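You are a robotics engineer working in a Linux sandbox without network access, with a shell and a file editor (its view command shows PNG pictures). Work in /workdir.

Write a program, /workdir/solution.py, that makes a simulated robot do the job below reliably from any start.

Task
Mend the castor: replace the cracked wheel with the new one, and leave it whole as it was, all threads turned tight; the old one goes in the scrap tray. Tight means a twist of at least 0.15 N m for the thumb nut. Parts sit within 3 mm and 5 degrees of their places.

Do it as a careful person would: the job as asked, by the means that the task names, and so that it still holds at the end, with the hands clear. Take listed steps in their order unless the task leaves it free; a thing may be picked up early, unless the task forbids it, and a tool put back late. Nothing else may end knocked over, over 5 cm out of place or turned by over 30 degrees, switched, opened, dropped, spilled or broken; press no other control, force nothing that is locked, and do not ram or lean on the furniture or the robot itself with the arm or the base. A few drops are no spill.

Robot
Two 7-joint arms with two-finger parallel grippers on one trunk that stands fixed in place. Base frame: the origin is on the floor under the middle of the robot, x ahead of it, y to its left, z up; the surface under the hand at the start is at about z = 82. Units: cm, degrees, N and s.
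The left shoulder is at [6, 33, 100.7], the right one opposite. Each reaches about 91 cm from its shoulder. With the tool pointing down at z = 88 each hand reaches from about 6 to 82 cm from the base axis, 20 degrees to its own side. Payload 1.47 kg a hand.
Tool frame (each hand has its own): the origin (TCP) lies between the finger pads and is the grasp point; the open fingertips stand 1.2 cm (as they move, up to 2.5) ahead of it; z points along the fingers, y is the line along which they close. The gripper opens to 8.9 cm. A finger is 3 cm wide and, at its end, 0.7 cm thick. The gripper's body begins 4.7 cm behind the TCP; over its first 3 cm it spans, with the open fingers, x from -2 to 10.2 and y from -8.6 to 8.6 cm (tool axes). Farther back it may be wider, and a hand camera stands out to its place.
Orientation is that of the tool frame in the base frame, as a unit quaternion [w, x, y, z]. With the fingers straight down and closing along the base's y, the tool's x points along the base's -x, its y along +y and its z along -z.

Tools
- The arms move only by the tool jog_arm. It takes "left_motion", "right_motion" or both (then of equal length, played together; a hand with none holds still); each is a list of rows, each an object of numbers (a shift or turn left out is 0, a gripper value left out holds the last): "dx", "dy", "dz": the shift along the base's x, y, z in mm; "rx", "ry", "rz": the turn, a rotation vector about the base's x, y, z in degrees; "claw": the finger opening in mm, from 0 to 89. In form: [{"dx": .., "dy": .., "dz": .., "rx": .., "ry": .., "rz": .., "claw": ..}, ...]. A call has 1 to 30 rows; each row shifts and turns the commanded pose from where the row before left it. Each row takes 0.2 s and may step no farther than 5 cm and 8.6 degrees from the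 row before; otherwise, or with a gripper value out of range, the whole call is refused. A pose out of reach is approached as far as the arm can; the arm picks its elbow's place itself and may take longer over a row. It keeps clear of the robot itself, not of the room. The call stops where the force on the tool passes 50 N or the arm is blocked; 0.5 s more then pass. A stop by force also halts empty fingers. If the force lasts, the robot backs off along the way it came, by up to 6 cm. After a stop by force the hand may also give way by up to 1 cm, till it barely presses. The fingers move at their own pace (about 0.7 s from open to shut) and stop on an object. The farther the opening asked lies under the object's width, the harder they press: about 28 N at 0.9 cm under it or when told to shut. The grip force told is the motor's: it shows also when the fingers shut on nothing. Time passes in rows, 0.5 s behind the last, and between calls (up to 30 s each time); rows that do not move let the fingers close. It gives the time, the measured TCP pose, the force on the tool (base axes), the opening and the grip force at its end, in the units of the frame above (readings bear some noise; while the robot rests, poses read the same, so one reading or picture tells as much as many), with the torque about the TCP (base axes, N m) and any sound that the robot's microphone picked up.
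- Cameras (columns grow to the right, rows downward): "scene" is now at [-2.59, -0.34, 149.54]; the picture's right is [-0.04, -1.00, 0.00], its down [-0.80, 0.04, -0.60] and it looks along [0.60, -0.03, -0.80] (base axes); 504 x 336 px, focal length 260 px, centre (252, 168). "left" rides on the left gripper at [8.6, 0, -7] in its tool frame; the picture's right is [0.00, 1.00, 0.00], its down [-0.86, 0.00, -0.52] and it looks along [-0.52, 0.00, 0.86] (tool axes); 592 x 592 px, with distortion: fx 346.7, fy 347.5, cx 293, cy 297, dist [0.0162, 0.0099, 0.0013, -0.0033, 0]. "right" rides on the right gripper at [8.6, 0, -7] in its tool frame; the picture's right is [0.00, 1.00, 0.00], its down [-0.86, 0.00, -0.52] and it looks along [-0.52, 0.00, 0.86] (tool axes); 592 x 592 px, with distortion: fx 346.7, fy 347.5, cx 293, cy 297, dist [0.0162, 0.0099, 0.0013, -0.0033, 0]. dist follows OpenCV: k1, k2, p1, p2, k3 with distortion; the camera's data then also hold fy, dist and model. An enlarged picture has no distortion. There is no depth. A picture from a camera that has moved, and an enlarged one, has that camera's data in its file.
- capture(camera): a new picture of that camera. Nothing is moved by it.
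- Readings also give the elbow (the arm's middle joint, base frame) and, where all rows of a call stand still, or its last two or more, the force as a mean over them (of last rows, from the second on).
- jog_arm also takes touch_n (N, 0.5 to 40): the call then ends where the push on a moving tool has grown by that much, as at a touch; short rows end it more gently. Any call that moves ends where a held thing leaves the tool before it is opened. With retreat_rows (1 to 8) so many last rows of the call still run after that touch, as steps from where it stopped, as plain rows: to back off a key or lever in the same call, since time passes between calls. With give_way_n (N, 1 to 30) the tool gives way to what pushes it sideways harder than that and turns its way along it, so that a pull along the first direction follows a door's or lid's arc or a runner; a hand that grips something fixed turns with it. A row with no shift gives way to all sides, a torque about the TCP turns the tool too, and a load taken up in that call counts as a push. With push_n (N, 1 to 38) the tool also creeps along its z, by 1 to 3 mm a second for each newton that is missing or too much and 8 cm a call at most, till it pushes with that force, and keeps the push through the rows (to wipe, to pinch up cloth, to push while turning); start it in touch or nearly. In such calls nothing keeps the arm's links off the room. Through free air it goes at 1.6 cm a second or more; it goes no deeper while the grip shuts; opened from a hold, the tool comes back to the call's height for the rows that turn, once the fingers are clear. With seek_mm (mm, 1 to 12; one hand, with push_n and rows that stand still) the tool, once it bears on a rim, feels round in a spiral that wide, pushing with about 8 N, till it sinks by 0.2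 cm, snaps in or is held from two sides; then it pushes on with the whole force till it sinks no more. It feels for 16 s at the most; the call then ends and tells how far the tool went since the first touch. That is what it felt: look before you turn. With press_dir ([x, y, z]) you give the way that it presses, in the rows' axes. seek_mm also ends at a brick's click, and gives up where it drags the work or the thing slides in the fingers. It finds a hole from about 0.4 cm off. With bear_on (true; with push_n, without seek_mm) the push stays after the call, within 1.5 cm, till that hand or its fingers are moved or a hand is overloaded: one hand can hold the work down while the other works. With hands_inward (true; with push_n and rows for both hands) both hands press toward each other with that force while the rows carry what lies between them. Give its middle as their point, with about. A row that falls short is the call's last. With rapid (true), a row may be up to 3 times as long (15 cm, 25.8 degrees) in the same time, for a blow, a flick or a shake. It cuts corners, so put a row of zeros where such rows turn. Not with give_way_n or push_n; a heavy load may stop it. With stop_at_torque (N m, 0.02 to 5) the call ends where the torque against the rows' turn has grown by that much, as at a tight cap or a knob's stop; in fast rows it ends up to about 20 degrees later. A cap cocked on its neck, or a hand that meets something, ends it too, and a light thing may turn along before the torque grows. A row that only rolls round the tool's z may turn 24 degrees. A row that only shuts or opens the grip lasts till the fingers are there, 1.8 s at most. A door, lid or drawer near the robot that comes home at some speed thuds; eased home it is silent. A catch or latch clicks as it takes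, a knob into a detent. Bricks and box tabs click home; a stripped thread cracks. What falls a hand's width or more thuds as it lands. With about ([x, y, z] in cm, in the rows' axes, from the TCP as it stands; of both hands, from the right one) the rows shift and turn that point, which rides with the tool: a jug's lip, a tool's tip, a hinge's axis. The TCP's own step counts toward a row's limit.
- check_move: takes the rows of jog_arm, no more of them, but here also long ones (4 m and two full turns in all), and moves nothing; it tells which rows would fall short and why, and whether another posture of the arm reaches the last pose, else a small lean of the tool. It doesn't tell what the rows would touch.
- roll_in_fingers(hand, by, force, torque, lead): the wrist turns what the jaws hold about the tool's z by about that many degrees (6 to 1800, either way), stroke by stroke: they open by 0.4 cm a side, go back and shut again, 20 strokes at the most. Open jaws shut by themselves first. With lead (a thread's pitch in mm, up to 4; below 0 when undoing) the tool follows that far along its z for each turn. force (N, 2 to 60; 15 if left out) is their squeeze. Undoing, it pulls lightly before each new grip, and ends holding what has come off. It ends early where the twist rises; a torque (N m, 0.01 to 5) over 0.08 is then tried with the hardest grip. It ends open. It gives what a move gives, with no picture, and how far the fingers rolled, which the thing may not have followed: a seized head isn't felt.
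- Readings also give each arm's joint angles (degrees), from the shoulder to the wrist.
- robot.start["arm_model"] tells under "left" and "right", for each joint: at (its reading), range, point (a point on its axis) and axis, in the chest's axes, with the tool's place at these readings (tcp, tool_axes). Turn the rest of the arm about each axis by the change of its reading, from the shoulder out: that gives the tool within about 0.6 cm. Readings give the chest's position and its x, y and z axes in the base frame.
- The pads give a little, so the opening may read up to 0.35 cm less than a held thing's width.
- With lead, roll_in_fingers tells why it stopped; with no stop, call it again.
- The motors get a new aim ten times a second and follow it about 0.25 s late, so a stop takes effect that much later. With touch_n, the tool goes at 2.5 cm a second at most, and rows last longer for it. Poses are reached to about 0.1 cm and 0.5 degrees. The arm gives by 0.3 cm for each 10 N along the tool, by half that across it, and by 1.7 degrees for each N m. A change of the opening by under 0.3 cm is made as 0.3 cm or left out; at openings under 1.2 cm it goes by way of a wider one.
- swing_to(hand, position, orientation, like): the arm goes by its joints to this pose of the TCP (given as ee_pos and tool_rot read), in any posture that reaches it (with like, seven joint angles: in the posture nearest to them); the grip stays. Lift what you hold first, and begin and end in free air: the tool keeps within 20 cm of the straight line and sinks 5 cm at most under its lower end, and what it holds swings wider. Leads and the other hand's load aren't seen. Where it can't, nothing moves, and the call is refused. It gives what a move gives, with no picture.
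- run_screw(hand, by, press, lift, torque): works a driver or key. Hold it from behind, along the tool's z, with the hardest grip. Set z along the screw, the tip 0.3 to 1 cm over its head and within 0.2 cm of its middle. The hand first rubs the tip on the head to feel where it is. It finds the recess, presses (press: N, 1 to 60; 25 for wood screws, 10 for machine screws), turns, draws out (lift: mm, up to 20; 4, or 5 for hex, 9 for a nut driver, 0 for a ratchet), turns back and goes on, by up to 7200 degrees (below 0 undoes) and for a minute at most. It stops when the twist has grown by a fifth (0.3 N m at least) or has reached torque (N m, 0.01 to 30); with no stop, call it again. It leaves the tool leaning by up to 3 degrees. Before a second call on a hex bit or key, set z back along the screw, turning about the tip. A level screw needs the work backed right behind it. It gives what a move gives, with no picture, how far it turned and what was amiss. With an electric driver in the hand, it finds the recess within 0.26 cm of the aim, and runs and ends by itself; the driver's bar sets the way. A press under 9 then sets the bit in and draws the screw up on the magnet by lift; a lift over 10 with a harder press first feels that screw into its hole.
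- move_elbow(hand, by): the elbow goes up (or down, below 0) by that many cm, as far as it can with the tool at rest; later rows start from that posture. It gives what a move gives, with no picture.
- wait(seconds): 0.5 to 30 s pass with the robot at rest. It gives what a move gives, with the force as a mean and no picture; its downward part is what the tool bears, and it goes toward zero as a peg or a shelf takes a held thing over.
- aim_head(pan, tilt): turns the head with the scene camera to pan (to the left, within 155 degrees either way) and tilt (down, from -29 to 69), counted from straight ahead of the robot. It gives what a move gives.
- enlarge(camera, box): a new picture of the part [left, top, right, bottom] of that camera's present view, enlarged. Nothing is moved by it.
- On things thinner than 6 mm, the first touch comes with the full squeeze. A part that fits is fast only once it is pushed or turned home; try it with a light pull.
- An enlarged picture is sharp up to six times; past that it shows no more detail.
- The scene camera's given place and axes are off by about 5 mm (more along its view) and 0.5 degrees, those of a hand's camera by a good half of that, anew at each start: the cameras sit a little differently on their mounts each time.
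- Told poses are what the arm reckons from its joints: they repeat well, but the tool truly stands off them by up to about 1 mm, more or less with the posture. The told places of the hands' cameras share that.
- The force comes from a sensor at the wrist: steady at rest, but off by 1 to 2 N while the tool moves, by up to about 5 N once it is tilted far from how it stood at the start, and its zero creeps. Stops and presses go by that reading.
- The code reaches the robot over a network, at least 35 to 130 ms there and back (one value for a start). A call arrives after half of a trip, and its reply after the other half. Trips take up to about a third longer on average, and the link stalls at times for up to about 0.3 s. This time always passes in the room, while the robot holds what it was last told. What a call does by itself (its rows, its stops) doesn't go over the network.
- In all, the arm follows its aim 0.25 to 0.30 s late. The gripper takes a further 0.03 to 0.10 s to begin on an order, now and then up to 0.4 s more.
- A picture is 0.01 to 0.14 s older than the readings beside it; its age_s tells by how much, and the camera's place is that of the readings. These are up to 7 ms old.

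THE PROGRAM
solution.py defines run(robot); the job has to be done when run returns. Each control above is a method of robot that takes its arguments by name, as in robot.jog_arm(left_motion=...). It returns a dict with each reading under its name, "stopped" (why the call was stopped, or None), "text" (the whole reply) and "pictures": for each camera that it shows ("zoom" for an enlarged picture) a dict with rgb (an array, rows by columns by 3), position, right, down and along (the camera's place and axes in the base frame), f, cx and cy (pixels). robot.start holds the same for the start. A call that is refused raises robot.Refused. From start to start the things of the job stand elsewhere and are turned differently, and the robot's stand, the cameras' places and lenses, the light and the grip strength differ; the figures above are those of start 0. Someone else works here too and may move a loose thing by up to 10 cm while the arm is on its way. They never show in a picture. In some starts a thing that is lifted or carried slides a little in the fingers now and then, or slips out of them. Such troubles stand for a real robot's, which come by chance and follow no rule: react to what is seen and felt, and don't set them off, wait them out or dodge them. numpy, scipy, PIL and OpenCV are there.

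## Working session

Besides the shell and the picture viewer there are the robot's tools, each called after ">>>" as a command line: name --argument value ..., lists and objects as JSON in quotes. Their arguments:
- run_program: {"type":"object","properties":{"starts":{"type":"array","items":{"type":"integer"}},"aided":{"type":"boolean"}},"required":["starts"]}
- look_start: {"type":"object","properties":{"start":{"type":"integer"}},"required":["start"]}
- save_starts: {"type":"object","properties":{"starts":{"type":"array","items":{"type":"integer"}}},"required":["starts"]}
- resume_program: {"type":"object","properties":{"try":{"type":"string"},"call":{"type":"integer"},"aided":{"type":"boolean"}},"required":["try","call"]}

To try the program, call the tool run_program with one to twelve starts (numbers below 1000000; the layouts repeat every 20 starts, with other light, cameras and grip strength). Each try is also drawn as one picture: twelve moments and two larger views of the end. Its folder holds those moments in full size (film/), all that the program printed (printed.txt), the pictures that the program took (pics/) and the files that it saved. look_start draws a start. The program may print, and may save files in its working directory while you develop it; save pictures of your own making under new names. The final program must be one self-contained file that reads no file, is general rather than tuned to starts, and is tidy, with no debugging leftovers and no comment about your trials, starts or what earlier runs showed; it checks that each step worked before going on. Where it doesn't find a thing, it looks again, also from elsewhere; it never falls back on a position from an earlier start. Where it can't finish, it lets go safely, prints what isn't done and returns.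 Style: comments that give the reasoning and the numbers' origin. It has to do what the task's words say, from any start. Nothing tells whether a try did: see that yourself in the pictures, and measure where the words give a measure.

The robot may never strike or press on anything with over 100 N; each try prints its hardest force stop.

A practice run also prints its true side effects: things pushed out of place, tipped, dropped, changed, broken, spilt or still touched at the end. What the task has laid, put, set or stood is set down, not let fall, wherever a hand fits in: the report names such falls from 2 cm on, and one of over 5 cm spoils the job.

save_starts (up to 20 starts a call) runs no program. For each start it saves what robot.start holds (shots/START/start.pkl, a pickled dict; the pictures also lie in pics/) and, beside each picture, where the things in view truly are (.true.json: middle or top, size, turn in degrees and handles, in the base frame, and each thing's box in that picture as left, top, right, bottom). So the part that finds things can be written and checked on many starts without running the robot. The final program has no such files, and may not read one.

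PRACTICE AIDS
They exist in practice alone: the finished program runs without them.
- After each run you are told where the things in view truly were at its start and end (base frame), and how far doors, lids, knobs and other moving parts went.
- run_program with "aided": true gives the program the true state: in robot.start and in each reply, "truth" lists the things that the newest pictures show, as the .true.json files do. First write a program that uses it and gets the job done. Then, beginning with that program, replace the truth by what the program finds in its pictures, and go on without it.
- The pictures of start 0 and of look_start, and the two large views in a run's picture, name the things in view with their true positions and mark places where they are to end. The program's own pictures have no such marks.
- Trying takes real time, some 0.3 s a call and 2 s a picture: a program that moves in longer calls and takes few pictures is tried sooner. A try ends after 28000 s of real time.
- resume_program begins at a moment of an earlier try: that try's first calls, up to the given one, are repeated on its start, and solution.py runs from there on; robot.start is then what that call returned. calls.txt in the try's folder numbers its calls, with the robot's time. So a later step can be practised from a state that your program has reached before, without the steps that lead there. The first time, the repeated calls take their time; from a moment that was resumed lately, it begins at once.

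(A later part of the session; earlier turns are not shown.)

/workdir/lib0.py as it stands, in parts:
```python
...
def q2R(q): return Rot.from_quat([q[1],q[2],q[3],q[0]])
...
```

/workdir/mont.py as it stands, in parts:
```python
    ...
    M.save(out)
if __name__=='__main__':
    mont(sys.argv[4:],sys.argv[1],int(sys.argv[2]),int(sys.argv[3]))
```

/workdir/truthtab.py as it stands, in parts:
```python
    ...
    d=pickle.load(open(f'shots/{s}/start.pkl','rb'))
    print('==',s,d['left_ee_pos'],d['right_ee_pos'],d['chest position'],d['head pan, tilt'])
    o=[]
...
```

View /workdir/pics/a.png

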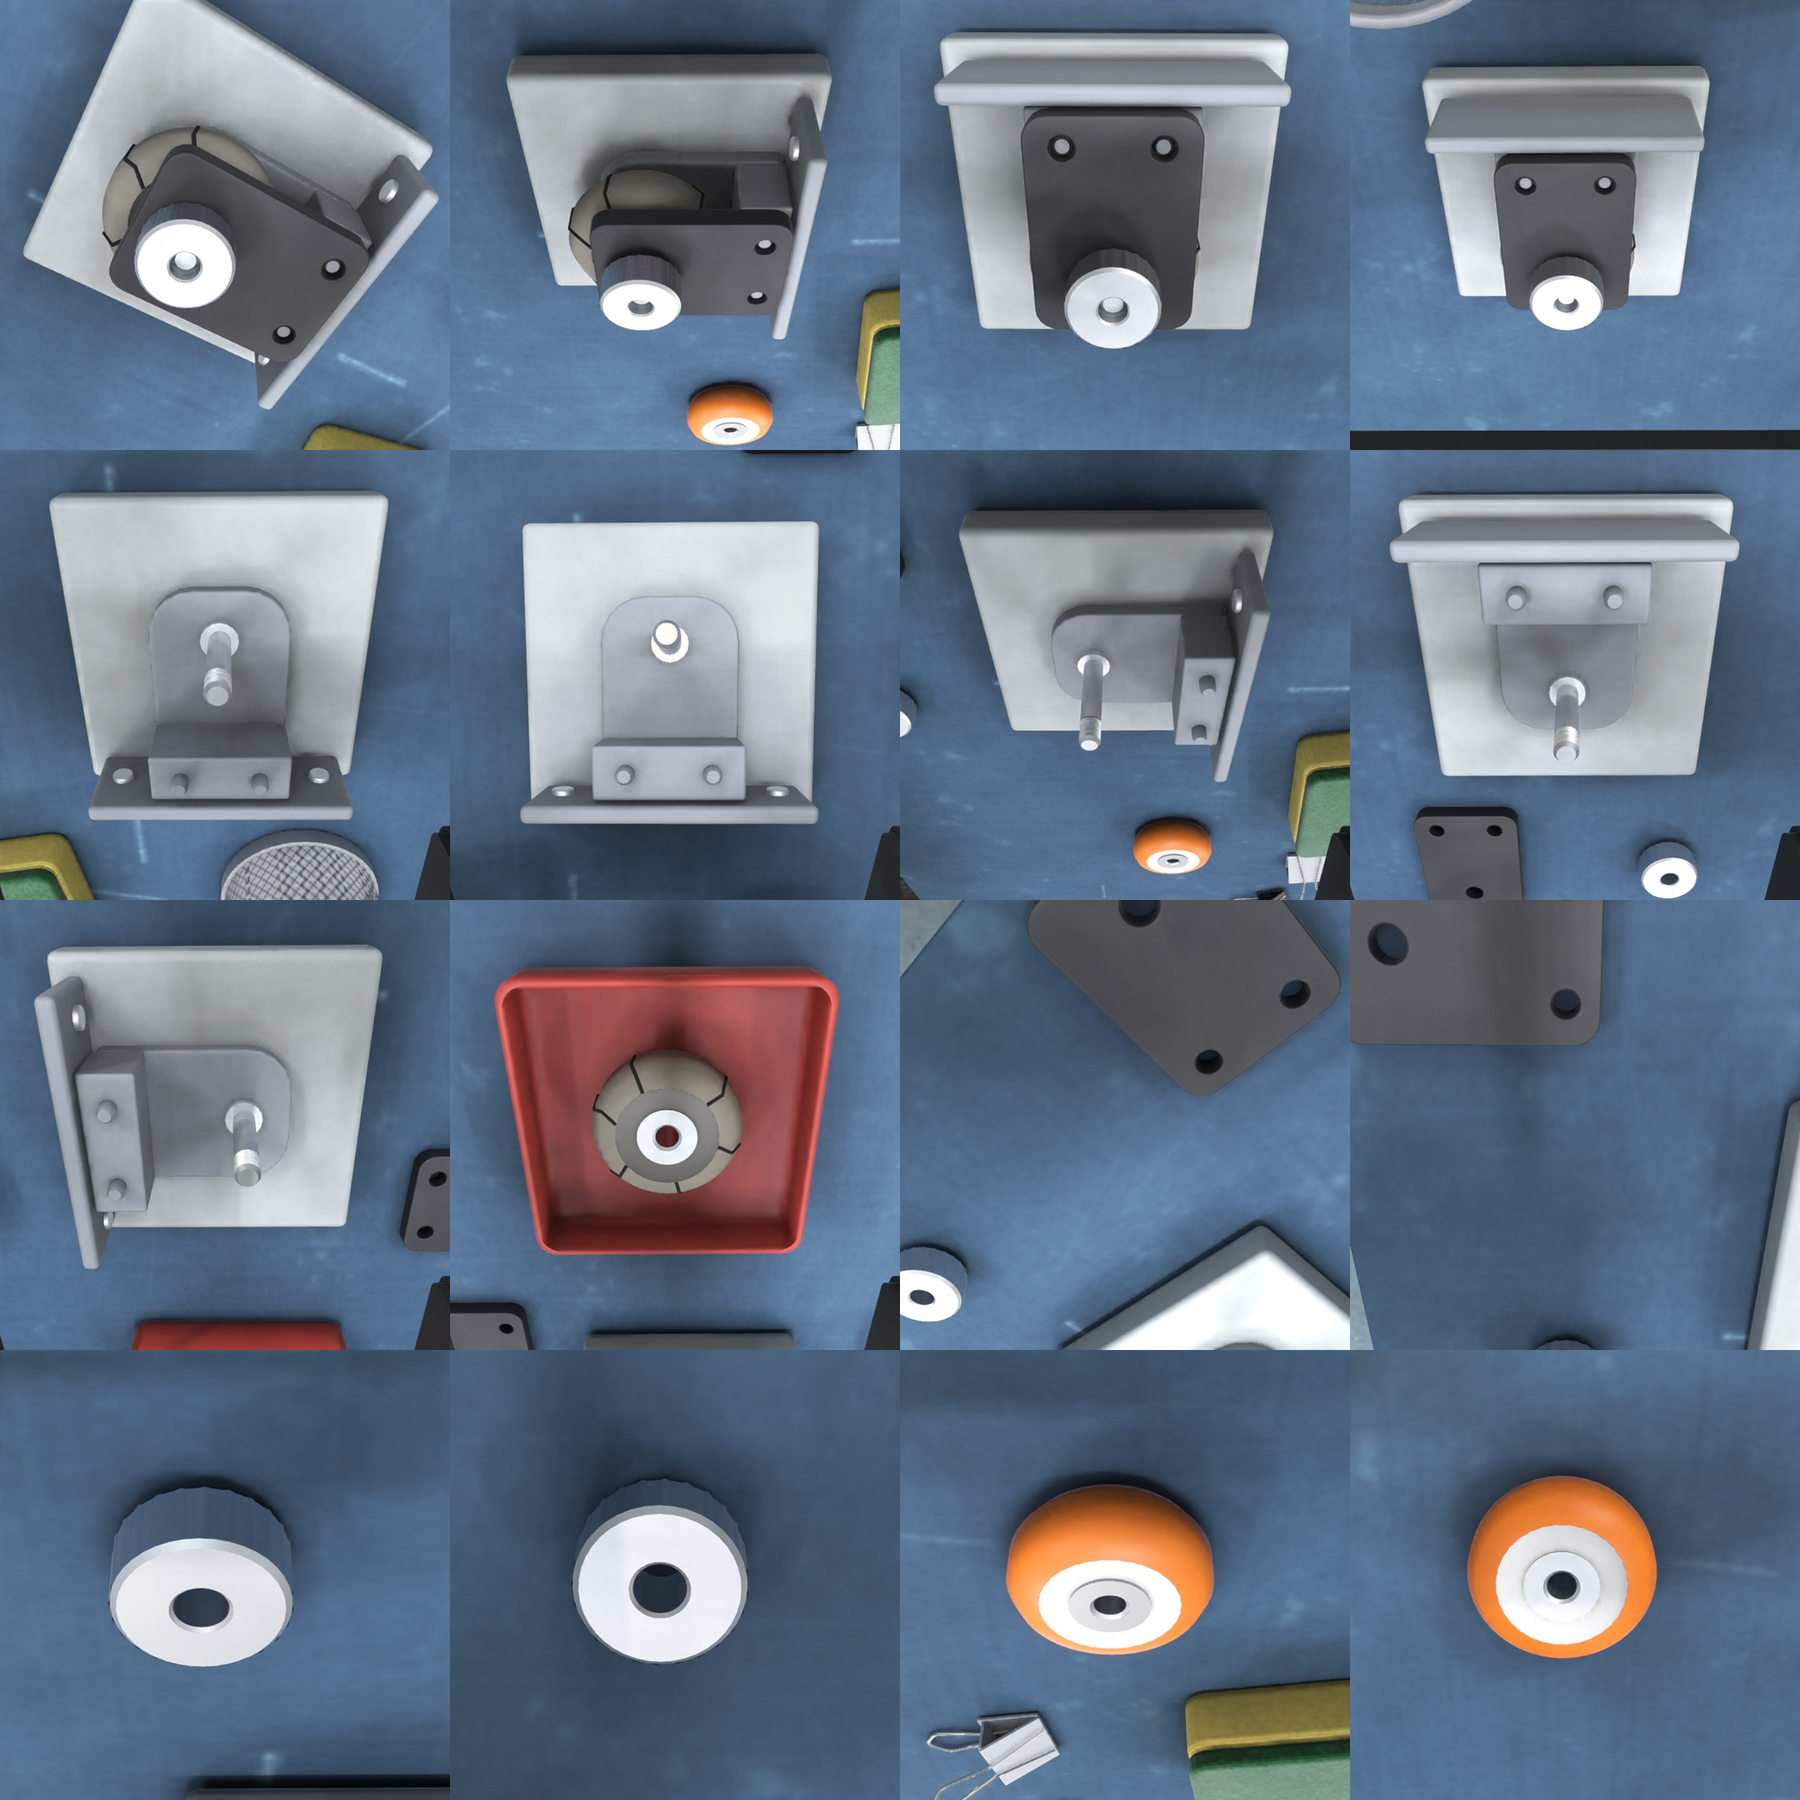

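```bash
mkdir -p /workdir/src && cd /workdir && cat > src/a_geom.py <<'E'
import itertools

import cv2
import numpy as np
from scipy.spatial.transform import Rotation


# ---------------------------------------------------------------------------
# Frames: every pose is a 4 x 4 matrix, in cm; angles are in degrees.
# ---------------------------------------------------------------------------

inv = np.linalg.inv
norm = np.linalg.norm


def shift(x=0.0, y=0.0, z=0.0):
    pose = np.eye(4)
    pose[:3, 3] = x, y, z
    return pose


def turn(x=0.0, y=0.0, z=0.0):
    """The turn by a rotation vector."""
    pose = np.eye(4)
    pose[:3, :3] = cv2.Rodrigues(np.radians([x, y, z], dtype=float))[0]
    return pose


def turn_vector(pose):
    return Rotation.from_matrix(pose[:3, :3]).as_rotvec(degrees=True)


def origin(pose):
    return pose[:3, 3].copy()


def placed(pose, point):
    """The same orientation at another point."""
    pose = pose.copy()
    pose[:3, 3] = point
    return pose


def nudge(change):
    """The pose for three shifts and three turns."""
    return shift(*change[:3]) @ turn(*change[3:6])


def apply(pose, points):
    return points @ pose[:3, :3].T + pose[:3, 3]


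def heading(pose):
    return np.degrees(np.arctan2(pose[1, 0], pose[0, 0]))


def tilt(pose):
    """The angle between the pose's z axis (either way) and the vertical."""
    return np.degrees(np.arccos(min(1.0, abs(pose[2, 2]))))


def grid(*axes):
    return np.array(list(itertools.product(*axes)), float)


def span(reach, step):
    """Values about zero, out to the reach on both sides."""
    count = int(round(reach / step))
    return np.arange(-count, count + 1) * step


def circle(radius, z, x=0.0, y=0.0, count=48):
    angle = np.linspace(0, 2 * np.pi, count, endpoint=False)
    return np.c_[x + radius * np.cos(angle), y + radius * np.sin(angle), np.full(count, z)]


def slab(x_from, x_to, half_width, z_from, z_to, corner, bevel=0.0):
    """Surface points of a box with round corners and broken upper and lower edges."""
    rings = ((corner - bevel, z_from), (corner, z_from + bevel),
             (corner, z_to - bevel), (corner - bevel, z_to))
    return np.vstack([circle(radius, z, x, y, 16)
                      for x in (x_from + corner, x_to - corner)
                      for y in (corner - half_width, half_width - corner)
                      for radius, z in rings])


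def lathe(*profile):
    """Surface points of a round part from its (radius, height) pairs, mirrored about z = 0."""
    return np.vstack([circle(radius, side * z) for radius, z in profile for side in (1, -1)])
E
cat > fitgeo.py <<'E'
import pickle,sys
exec(open('src/a_geom.py').read())
from lib0 import q2R
from PIL import Image
class Piece:
    def __init__(s,hull,lines=(),weight=1): s.hull=hull;s.lines=lines;s.weight=weight
def sample(img,px):
    return cv2.remap(img,px[...,0].astype('f4'),px[...,1].astype('f4'),cv2.INTER_LINEAR,borderMode=cv2.BORDER_REPLICATE)
class View:
    def __init__(s,pic):
        s.rgb=pic['rgb']; s.f=pic['f']; s.c=np.array([pic['cx'],pic['cy']])-0.5
        s.pose=np.eye(4); s.pose[:3,:3]=Rotation.from_matrix(np.c_[pic['right'],pic['down'],pic['along']]).as_matrix(); s.pose[:3,3]=pic['position']
        lab=cv2.cvtColor(cv2.GaussianBlur(s.rgb.astype('f4')/255,(0,0),1.0),cv2.COLOR_RGB2Lab)
        gx,gy=cv2.Sobel(lab,-1,1,0)/8,cv2.Sobel(lab,-1,0,1)/8
        s.g=np.dstack([(gx*gx-gy*gy).sum(2),(2*gx*gy).sum(2)])
    def px(s,P): return P[...,:2]/P[...,2:]*s.f+s.c
    def edges(s,shape,T,spacing=0.15):
        out=[];cover=np.zeros(s.rgb.shape[:2],'u1')
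        for k,pc in list(enumerate(shape))[::-1]:
            flat=s.px(apply(T,pc.hull)); idx=cv2.convexHull(flat.astype('f4'),returnPoints=False)[:,0]
            for j,(loop,w) in enumerate([(pc.hull[idx],pc.weight)]+list(pc.lines)):
                if w==0: continue
                loop=np.vstack([loop,loop[:1]]); L=np.r_[0,np.cumsum(norm(np.diff(loop,axis=0),axis=1))]
                at=np.linspace(0,L[-1],max(12,int(L[-1]/spacing)),endpoint=False)
                P=np.c_[tuple(np.interp(at,L,c) for c in loop.T)]
                q=s.px(apply(T,P)); t=np.roll(q,-1,0)-np.roll(q,1,0); n=t[:,::-1]*[1,-1]/norm(t,axis=1)[:,None]
                ok=(q>3).all(1)&(q<np.array(cover.shape[::-1])-4).all(1); qi=q[ok].round().astype(int); ok[ok]=cover[qi[:,1],qi[:,0]]==0
                out.append(np.c_[P,n,np.full(len(P),w),np.full(len(P),k*10+j)][ok])
            poly=flat[idx].round().astype('i4'); cv2.fillConvexPoly(cover,poly,1); cv2.polylines(cover,[poly],True,1,5)
        o=np.vstack(out); return o[:,:3],o[:,3:5],o[:,5],o[:,6]
    def match(s,shape,T,reach):
        P,n,w,ids=s.edges(shape,T); q=s.px(apply(T,P)); sc=s.f/T[2,3]
        r=max(2,int(round(reach*sc))); st=np.arange(-r-1,r+2)
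        g=sample(s.g,q[:,None]+n[:,None]*st[:,None]); d=np.c_[n[:,0]**2-n[:,1]**2,2*n[:,0]*n[:,1]]
        e=np.sqrt(np.maximum(0,(g*d[:,None]).sum(2)))
        pk=(e[:,1:-1]>=e[:,:-2])&(e[:,1:-1]>e[:,2:]); val=pk*e[:,1:-1]
        k=(np.sqrt(val)*np.exp(-.5*(st[1:-1]/r)**2)).argmax(1); i=np.arange(len(k))
        a,b,c=e[i,k],e[i,k+1],e[i,k+2]; off=st[k+1]+np.clip((c-a)/(2*np.maximum(2*b-a-c,1e-6)),-.5,.5)
        return P,n,q+n*off[:,None],w*np.clip((val[i,k]-0.5)/3,0,1),sc,ids
def fit(items,x,sigma,reaches):
    for reach in reaches:
        M=[v.match(sh,f(x),reach) for sh,v,f in items]
        def res(x): return np.concatenate([((v.px(apply(f(x),m[0]))-m[2])*m[1]).sum(1)/m[4] for (sh,v,f),m in zip(items,M)])
        w0=np.concatenate([m[3] for m in M]); r0=res(x); J=np.array([(res(x+e*1e-3)-r0)/1e-3 for e in np.eye(len(x))]).T; dx=0*x
        for it in range(4):
            r=r0+J@dx; w=w0/(1+(r/(reach/3))**2)/0.1**2
            dx=np.linalg.solve(J.T@(J*w[:,None])+np.diag(1/sigma**2),-J.T@(w*r0)-x/sigma**2)
        x=x+dx
    return x,np.average(np.abs(r),weights=w0)
def draw(v,shape,T,zoom=1):
    im=cv2.resize(v.rgb,None,fx=zoom,fy=zoom,interpolation=cv2.INTER_CUBIC); P=v.edges(shape,T,0.12)[0]
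    for q in (v.px(apply(T,P))+.5)*zoom-.5: cv2.circle(im,tuple((q*16).round().astype(int)),10,(0,255,0),-1,cv2.LINE_AA,4)
    return im
G=dict(bx0=-4.5,bx1=6.5,bw=5.5,bh=1.6,bc=.3,bb=.15,wx0=5.3,wx1=5.9,ww=5,wh=4.8,wb=.12,kx0=3.3,kx1=5.2,kw=2.5,kh=4.9,cx0=-1.9,ch=2.2,cc=1.7,
 sr=.4,sh=6.8,px=4.25,py=1.4,pr=.28,ph=5.6,lx0=-1.7,lx1=5.2,lw=2.5,lc=.75,lb=.04,hr=.37,ar=.5,nr=1.3,nh=.48,nR=1.4,nb=.1,
 wR=2.8,wR1=2.65,wR2=2.3,wz2=.9,dr=1.85,dz=1.0,ur=1.05,ih=.45,tw=5.5,th=2.5,tc=1.,tb=.1,tw0=5.4)
try: G.update(pickle.load(open('G.pkl','rb')))
except Exception: pass
def shapes(G):
    g=type('g',(),G)
    up=lambda ps,x,z:[Piece(p.hull+[x,0,z],[(l+[x,0,z],w) for l,w in p.lines],p.weight) for p in ps]
    wheel=[Piece(lathe((g.wR,.15),(g.wR1,.55),(g.wR2,g.wz2),(g.dr,g.dz)),[(circle(g.dr,g.dz),1),(circle(g.ur,1.1),1),(circle(g.ih,1.1),1)])]
    plate=[Piece(slab(g.lx0,g.lx1,g.lw,-.4,.4,g.lc,g.lb),[(circle(g.ar,.4),1),(circle(g.hr,.4,g.px,g.py),1),(circle(g.hr,.4,g.px,-g.py),1)])]
    nut=[Piece(lathe((g.nR,.75-g.nb),(g.nr,.75)),[(circle(g.nr,.75),1),(circle(g.nh,.75),1)])]
    low=[Piece(slab(g.bx0,g.bx1,g.bw,0,g.bh,g.bc,g.bb)),Piece(slab(g.cx0,7,g.kw,g.bh,g.ch,g.cc).clip(None,[5,9,9])),Piece(slab(g.wx0,g.wx1,g.ww,g.bh,g.wh,.2,g.wb)),Piece(slab(g.kx0,g.kx1,g.kw,g.ch,g.kh,.1,.05))]
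    stud=[Piece(np.vstack([circle(g.sr,2.7),circle(g.sr,g.sh-.15),circle(g.sr-.12,g.sh)]))]
    return dict(whole=low+up(wheel,0,3.8)+up(plate,0,5.3)+up(nut,0,6.45),bare=low+stud,wheel=wheel,nut=nut,plate=plate,tray=[Piece(np.vstack([slab(-g.tw,g.tw,g.tw,g.th-.3,g.th,g.tc,g.tb),slab(-g.tw0,g.tw0,g.tw0,0,.5,g.tc,g.tb)]))],old=wheel)
D=pickle.load(open('geo.pkl','rb'))
P0=dict(whole=shift(48,2,82),bare=shift(48,2,82),wheel=shift(52.7,-17.7,83.1),nut=shift(37,-3,82.75),plate=shift(34.7,11.7,82.4)@turn(z=-1)@shift(-1.75),tray=shift(48,20,82),old=shift(48,20.1,83.5))
V=[(d['tag'],View(d['pic']),d) for i,d in enumerate(D) if d['tag']!='fingers' and i!=21]
V+=[('old',v,d) for t,v,d in V if t=='tray']
names=['whole','wheel','nut','plate','tray','old']
def tocam(t,v):
    k=6+6*names.index('whole' if t=='bare' else t)
    return lambda x: inv(v.pose@nudge(x[:6]))@P0[t]@nudge(x[k:k+6])
sigma=np.r_[[.5]*3,[.5]*3,np.tile([.3,.3,.03,.01,.01,1],6)]
if __name__=='__main__':
    S=shapes(G); x=np.zeros(42)
    x,e=fit([(S[t],v,tocam(t,v)) for t,v,d in V],x,sigma,[.6,.4,.3,.2,.15,.1,.1]); print(x.reshape(-1,6).round(3),e)
    for rnd,(reach,step) in enumerate([(.3,.1),(.2,.05),(.12,.03),(.1,.015)] if len(sys.argv)>1 else []):
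        def cost(G,tags):
            S=shapes(G);tot=0;n=0
            for t,v,d in V:
                if t not in tags: continue
                T=tocam(t,v)(x); m=v.match(S[t],T,reach); r=((v.px(apply(T,m[0]))-m[2])*m[1]).sum(1)/m[4]
                tot+=(m[3]*np.exp(-.5*(r/(reach/3))**2)).sum(); n+=len(r)
            return -tot/n
        for k in G:
            S1=shapes({**G,k:G[k]+.01});S0=shapes(G)
            tags=[t for t in S0 if any(not np.allclose(a.hull,b.hull) or any(not np.allclose(l[0],m[0]) for l,m in zip(a.lines,b.lines)) for a,b in zip(S0[t],S1[t]))]
            c=[cost({**G,k:G[k]+s*step},tags) for s in (-2,-1,0,1,2)]; G[k]=round(G[k]+(int(np.argmin(c))-2)*step,3)
        S=shapes(G); x,e=fit([(S[t],v,tocam(t,v)) for t,v,d in V],x,sigma,[.2,.15,.1,.1]); print(e,flush=True)
        pickle.dump(G,open('G.pkl','wb'))
    print(G,x.reshape(-1,6).round(3)); np.save('x.npy',x)
    ims=[draw(V[i][1],S[V[i][0]],tocam(*V[i][:2])(x)) for i in (0,4,6,13,15,20,22,26,30)]
    Image.fromarray(np.vstack([np.hstack(ims[k:k+3]) for k in (0,3,6)])).save('pics/a.png')
E
time python3 fitgeo.py fit
```

```text
[[ 0.394  0.146  0.547  0.244 -0.292  0.237]
 [ 0.058  0.077 -0.005 -0.002  0.004 -0.157]
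 [ 0.063 -0.003  0.058  0.    -0.     0.003]
 [ 0.048  0.023 -0.018 -0.     0.     0.001]
 [ 0.047  0.1   -0.001  0.    -0.    -0.164]
 [ 0.051  0.118 -0.038 -0.001  0.001 -0.212]
 [ 0.006  0.005  0.061 -0.    -0.     0.012]] 0.03571974103134682Traceback (most recent call last):
  File "/workdir/fitgeo.py", line 91, in <module>
    c=[cost({**G,k:G[k]+s*step},tags) for s in (-2,-1,0,1,2)]; G[k]=round(G[k]+(int(np.argmin(c))-2)*step,3)
       ~~~~^^^^^^^^^^^^^^^^^^^^^^^^^^
  File "/workdir/fitgeo.py", line 87, in cost
    return -tot/n
           ~~~~^~
ZeroDivisionError: division by zero

real	0m7.479s
user	0m8.196s
sys	0m0.291s
```

View /workdir/pics/a.png

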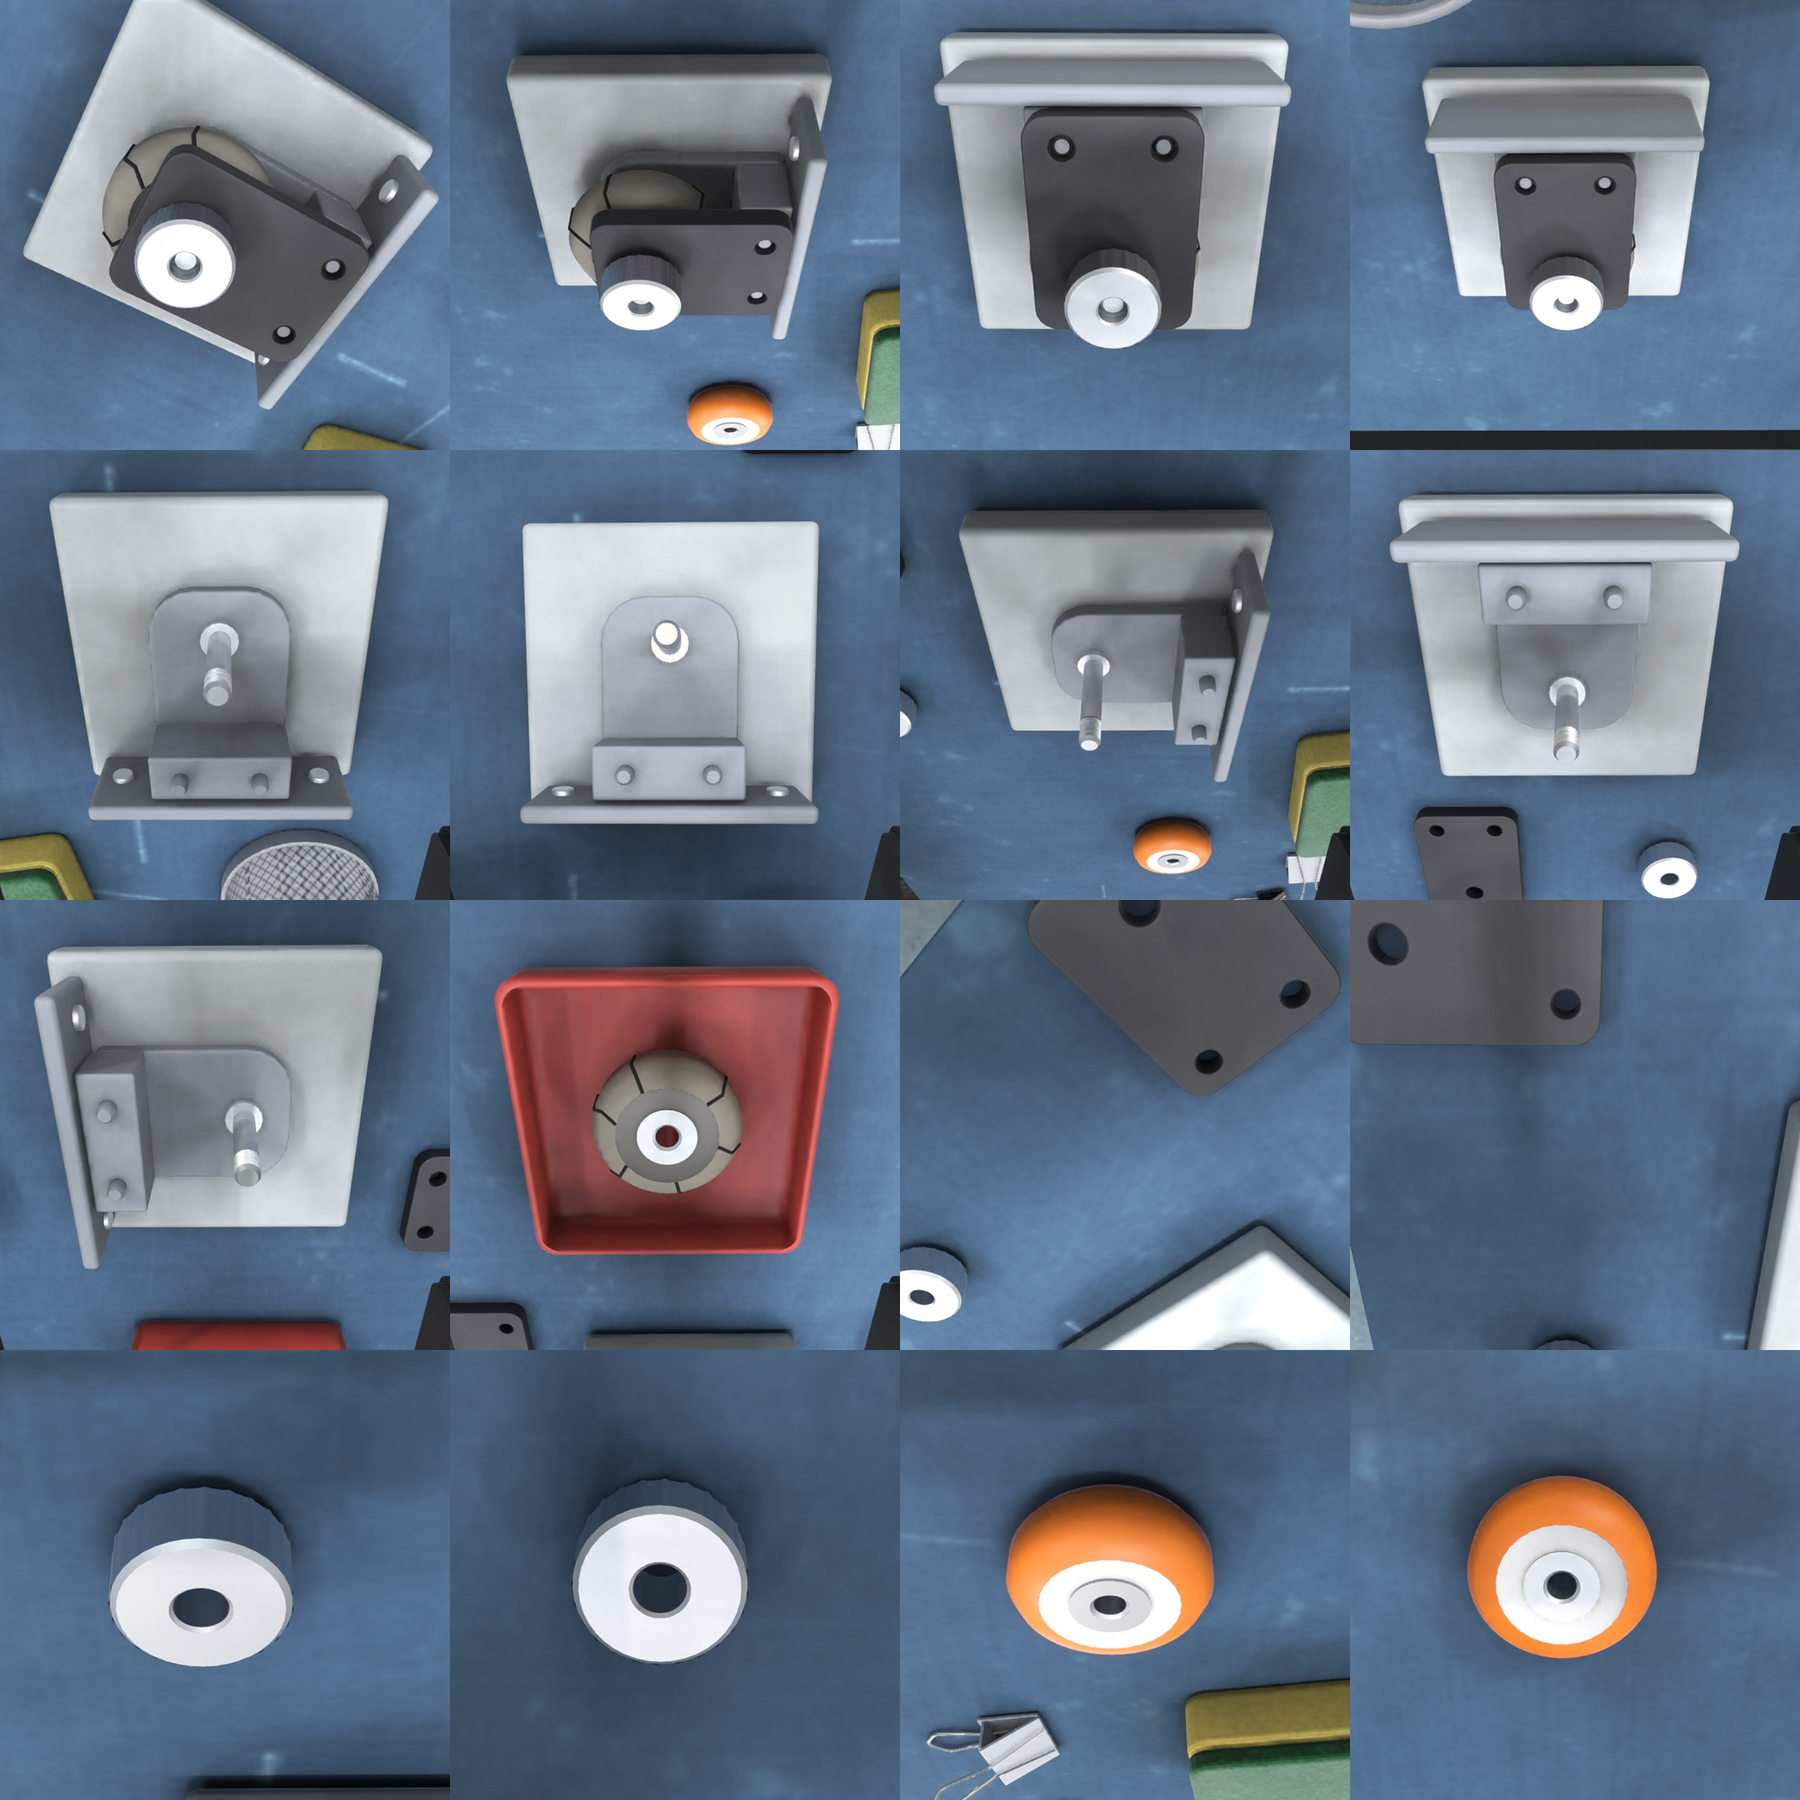

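```bash
cd /workdir; sed -i 's/^            c=\[cost/            if not tags: continue\n            c=[cost/' fitgeo.py; time python3 fitgeo.py fit 2>&1 | tail -13
```

```text
 [ 0.051  0.118 -0.038 -0.001  0.001 -0.212]
 [ 0.006  0.005  0.061 -0.    -0.     0.012]] 0.03571974103134682
0.03144549071541554
0.0274574685352778
0.02632210243383597
0.02520267348019762
{'bx0': -4.5, 'bx1': 6.5, 'bw': 5.5, 'bh': 1.71, 'bc': 0.25, 'bb': 0.215, 'wx0': 5.27, 'wx1': 5.985, 'ww': 4.765, 'wh': 5.08, 'wb': 0.32, 'kx0': 3.385, 'kx1': 5.165, 'kw': 2.5, 'kh': 4.85, 'cx0': -1.67, 'ch': 2.4, 'cc': 1.56, 'sr': 0.385, 'sh': 6.81, 'px': 4.3, 'py': 1.4, 'pr': 0.28, 'ph': 5.6, 'lx0': -1.7, 'lx1': 5.22, 'lw': 2.5, 'lc': 0.69, 'lb': 0.105, 'hr': 0.37, 'ar': 0.485, 'nr': 1.3, 'nh': 0.43, 'nR': 1.3, 'nb': 0.0, 'wR': 2.83, 'wR1': 2.75, 'wR2': 2.515, 'wz2': 0.9, 'dr': 1.9, 'dz': 1.115, 'ur': 1.1, 'ih': 0.42, 'tw': 5.5, 'th': 2.5, 'tc': 0.735, 'tb': 0.085, 'tw0': 5.465} [[ 0.377  0.144  0.44   0.132 -0.232  0.08 ]
 [ 0.051  0.072  0.051 -0.002  0.003  0.04 ]
 [ 0.076 -0.001 -0.005 -0.    -0.     0.02 ]
 [ 0.05   0.021  0.007  0.    -0.    -0.001]
 [ 0.021  0.077  0.02  -0.    -0.    -0.028]
 [ 0.047  0.093  0.015  0.     0.    -0.028]
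 [ 0.013  0.018  0.003  0.     0.    -0.012]]
real	0m40.685s
user	0m43.256s
sys	0m0.272s
```

View /workdir/pics/a.png

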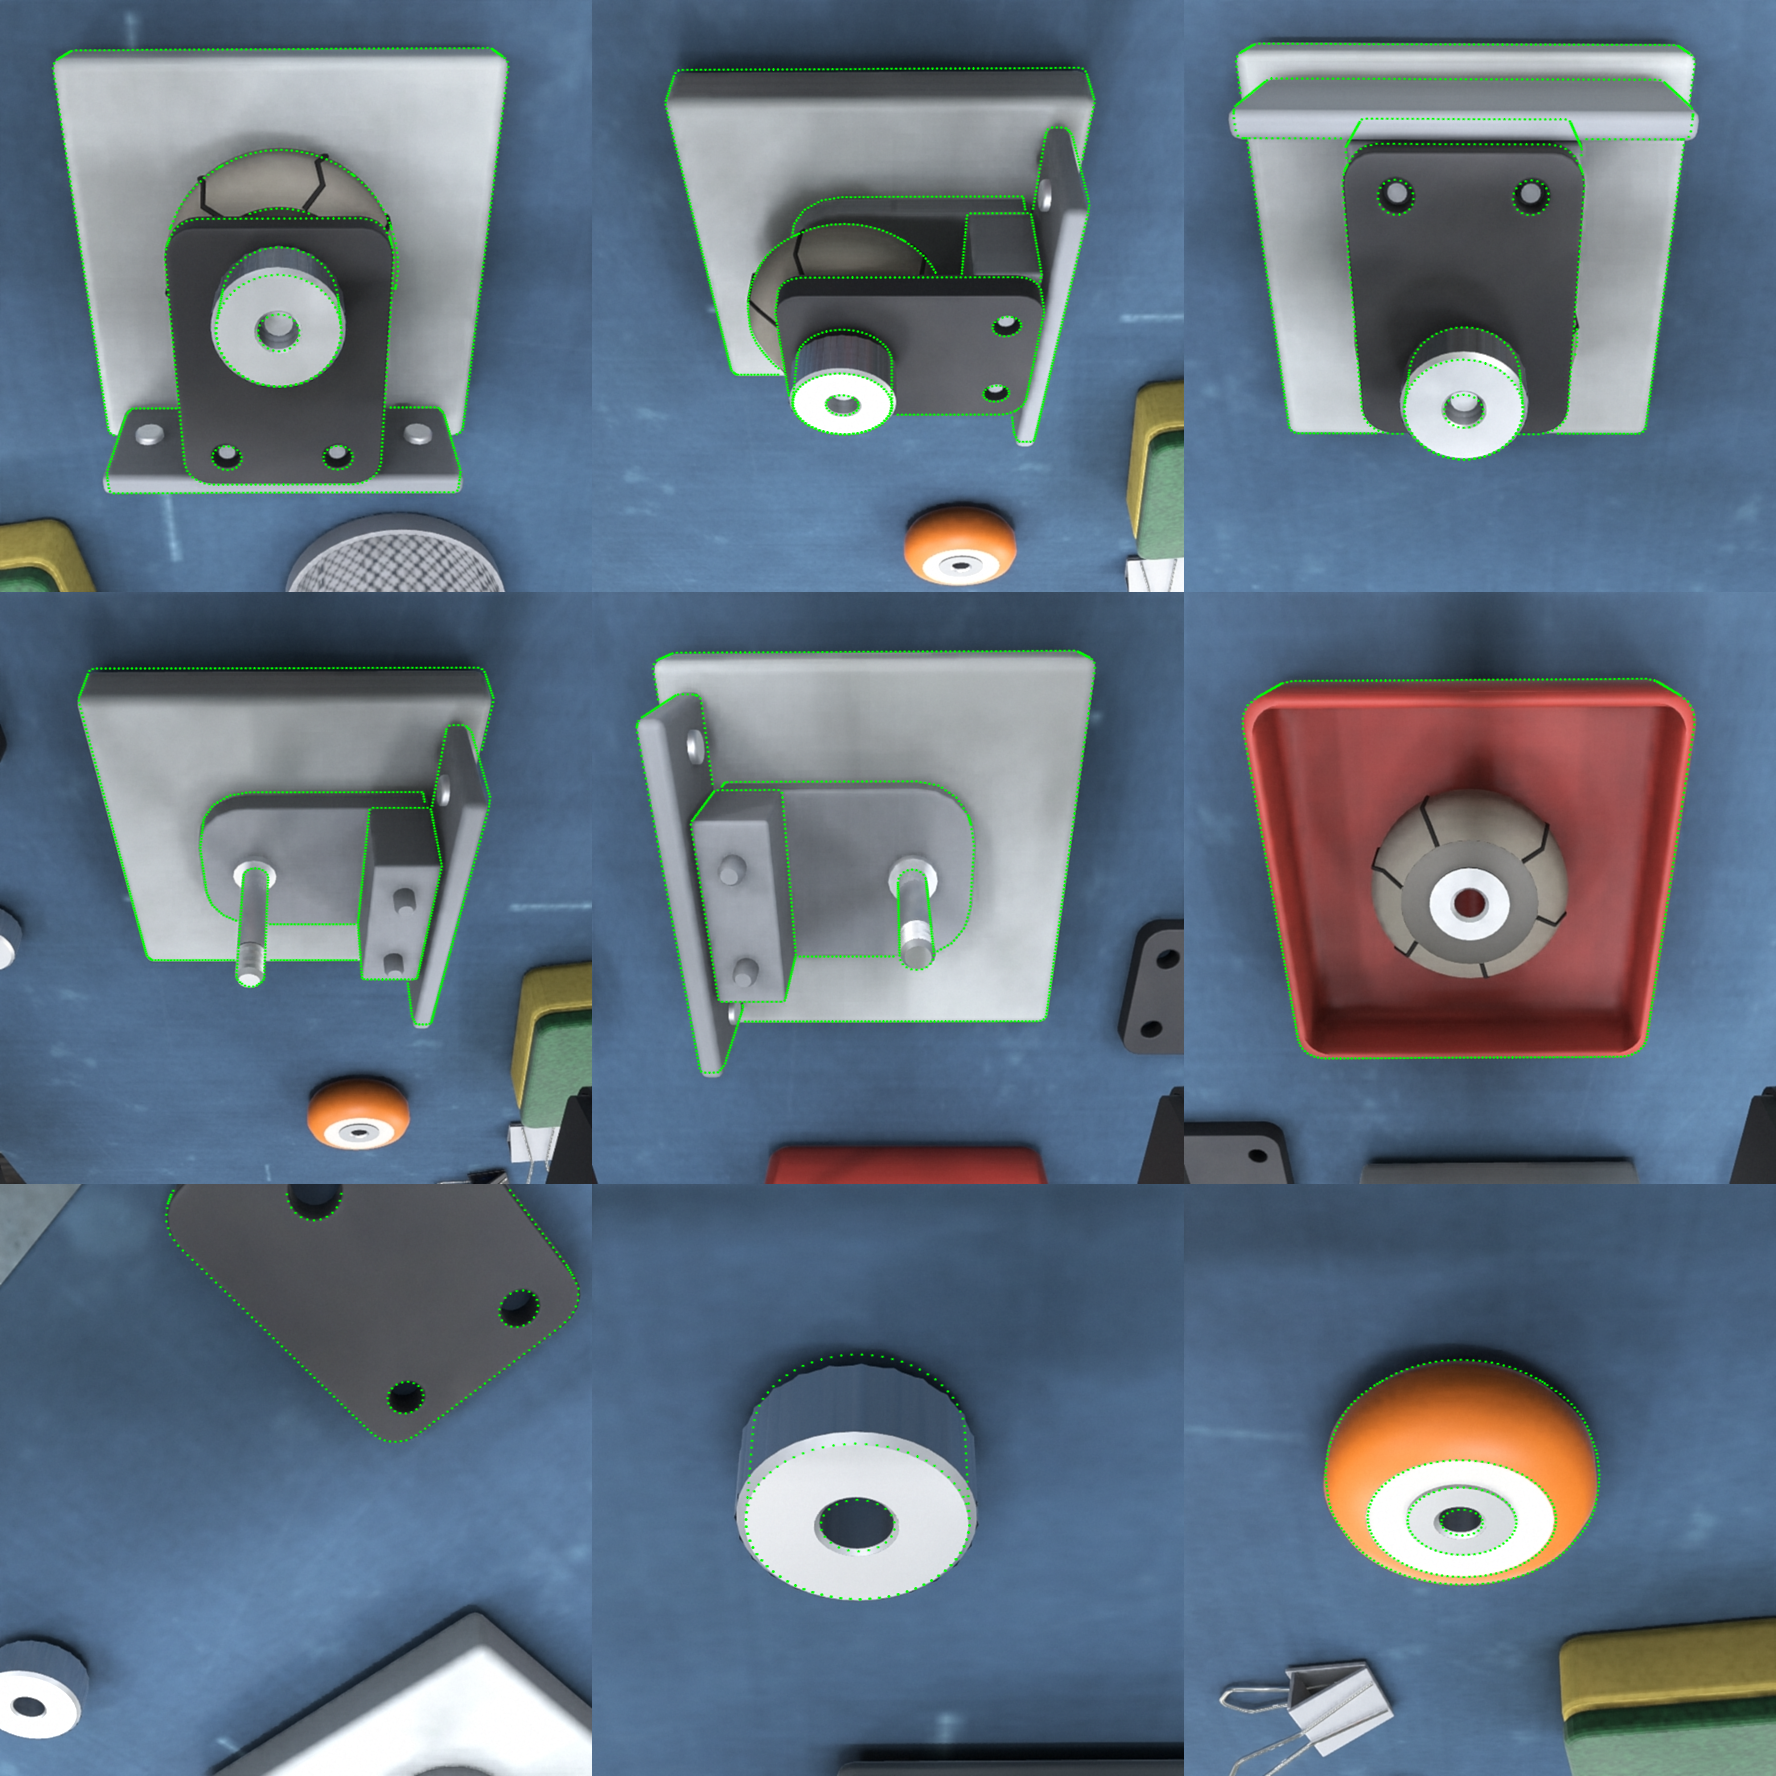

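```bash
cd /workdir; python3 - <<'E'
import re,pickle
s=open('fitgeo.py').read()
s=s.replace("nut=[Piece(lathe((g.nR,.75-g.nb),(g.nr,.75)),[(circle(g.nr,.75),1),(circle(g.nh,.75),1)])]",
"nut=[Piece(lathe((1.4,.65),(1.3,.75)),[(circle(g.nR,g.nz),1),(circle(g.nh,g.nhz),1)])]")
s=s.replace("(circle(g.ur,1.1),1),(circle(g.ih,1.1),1)","(circle(g.ur,g.uz),1),(circle(g.ih,g.iz),1)")
s=s.replace("P0[t]@nudge","shift(z=.05)@P0[t]@nudge").replace("[.3,.3,.03,.01","[.3,.3,.003,.01").replace("[(.3,.1),(.2,.05),(.12,.03),(.1,.015)]","[(.1,.02),(.1,.01),(.08,.01)]")
open('fitgeo.py','w').write(s)
G=pickle.load(open('G.pkl','rb')); G.update(nR=1.39,nz=.65,nh=.43,nhz=.68,uz=1.15,iz=1.05,dz=1.08,wb=.15,wh=4.9,ww=4.75,bb=.15,bh=1.65,lb=.05); pickle.dump(G,open('G.pkl','wb'))
E
python3 fitgeo.py fit | tail -8
cat > t1.py <<'E'
import sys; sys.argv=sys.argv[:1]
from fitgeo import *
S=shapes(G); x0=np.load('x.npy')
W=[(t,v,d) for t,v,d in V if t in('whole','bare')]
def tool(d,after):
    T=np.eye(4); a=d['after']
    T[:3,:3]=q2R(a['right_tool_rot'] if after else d['rot']).as_matrix(); T[:3,3]=a['right_ee_pos'] if after else d['pos']; return T
told=[v.pose.copy() for t,v,d in W]
M=np.mean([inv(tool(d,1))@v.pose for t,v,d in W],0); M[:3,:3]=Rotation.from_matrix(M[:3,:3]).as_matrix()
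for mode in ('told','tool','after'):
    for (t,v,d),p in zip(W,told): v.pose=p if mode=='told' else tool(d,mode=='after')@M
    x,e=fit([(S[t],v,tocam(t,v)) for t,v,d in W],x0[:12],np.r_[[.5]*6,.3,.3,.2,.01,.01,1],[.2,.1,.1,.1])
    per=[]
    for t,v,d in W:
        T=tocam(t,v)(x); y,_=fit([(S[t],v,lambda y:T@nudge(y))],np.zeros(6),np.array([1,1,1e-3,1e-3,1e-3,3]),[.15,.1,.1]); per.append(y[[0,1,5]])
    print(mode,x.round(3),round(e,4),np.std(per,0).round(3)); print(np.round(per,2)[:,:2].T)
E
python3 t1.py
```

```text
0.023662050430378084
{'bx0': -4.51, 'bx1': 6.51, 'bw': 5.5, 'bh': 1.72, 'bc': 0.25, 'bb': 0.17, 'wx0': 5.3, 'wx1': 5.995, 'ww': 4.78, 'wh': 4.94, 'wb': 0.17, 'kx0': 3.375, 'kx1': 5.165, 'kw': 2.49, 'kh': 4.87, 'cx0': -1.67, 'ch': 2.44, 'cc': 1.53, 'sr': 0.395, 'sh': 6.82, 'px': 4.31, 'py': 1.4, 'pr': 0.28, 'ph': 5.6, 'lx0': -1.7, 'lx1': 5.21, 'lw': 2.5, 'lc': 0.69, 'lb': 0.07, 'hr': 0.37, 'ar': 0.485, 'nr': 1.3, 'nh': 0.44, 'nR': 1.41, 'nb': 0.0, 'wR': 2.83, 'wR1': 2.76, 'wR2': 2.525, 'wz2': 0.88, 'dr': 1.91, 'dz': 1.09, 'ur': 1.11, 'ih': 0.43, 'tw': 5.51, 'th': 2.49, 'tc': 0.765, 'tb': 0.085, 'tw0': 5.465, 'nz': 0.62, 'nhz': 0.67, 'uz': 1.1, 'iz': 0.98} [[ 0.383  0.143  0.385  0.083 -0.241  0.055]
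 [ 0.056  0.072  0.    -0.001  0.002  0.053]
 [ 0.071  0.002 -0.001  0.     0.     0.009]
 [ 0.051  0.012 -0.    -0.     0.    -0.002]
 [ 0.009  0.092  0.    -0.    -0.    -0.019]
 [ 0.045  0.098  0.001 -0.     0.    -0.012]
 [ 0.012  0.021 -0.     0.     0.    -0.016]]
told [ 0.392  0.137  0.392  0.084 -0.262  0.082  0.056  0.073 -0.009 -0.001
  0.002  0.018] 0.0258 [0.02  0.03  0.091]
[[-0.01  0.01  0.01  0.01  0.01 -0.    0.02 -0.01  0.02  0.04 -0.    0.
  -0.01 -0.02 -0.04 -0.01 -0.03 -0.01]
 [-0.01  0.02  0.01  0.   -0.07  0.01 -0.01  0.01 -0.02  0.    0.01 -0.
  -0.   -0.1  -0.04  0.    0.01 -0.03]]
tool [ 0.371  0.093  0.401  0.01  -0.195 -0.006  0.052  0.054 -0.028  0.004
  0.004  0.118] 0.0272 [0.026 0.025 0.107]
[[ 0.    0.01  0.01  0.02 -0.01  0.01  0.    0.02  0.06  0.01  0.01 -0.02
  -0.01 -0.04 -0.06 -0.01 -0.05 -0.  ]
 [-0.01  0.01  0.01  0.01  0.   -0.01 -0.    0.01 -0.    0.01  0.04  0.01
  -0.02 -0.09 -0.01 -0.   -0.01 -0.01]]
after [ 0.391  0.075  0.446  0.017 -0.29   0.215  0.042  0.06  -0.087  0.005
  0.002 -0.125] 0.03 [0.027 0.027 0.121]
[[-0.03  0.02 -0.01  0.    0.05  0.   -0.01  0.    0.06  0.02  0.01  0.01
   0.03 -0.02 -0.03 -0.01 -0.04 -0.02]
 [-0.05 -0.    0.01  0.03 -0.05 -0.   -0.01 -0.   -0.01  0.    0.03 -0.01
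   0.01 -0.07 -0.01  0.    0.02 -0.01]]
```

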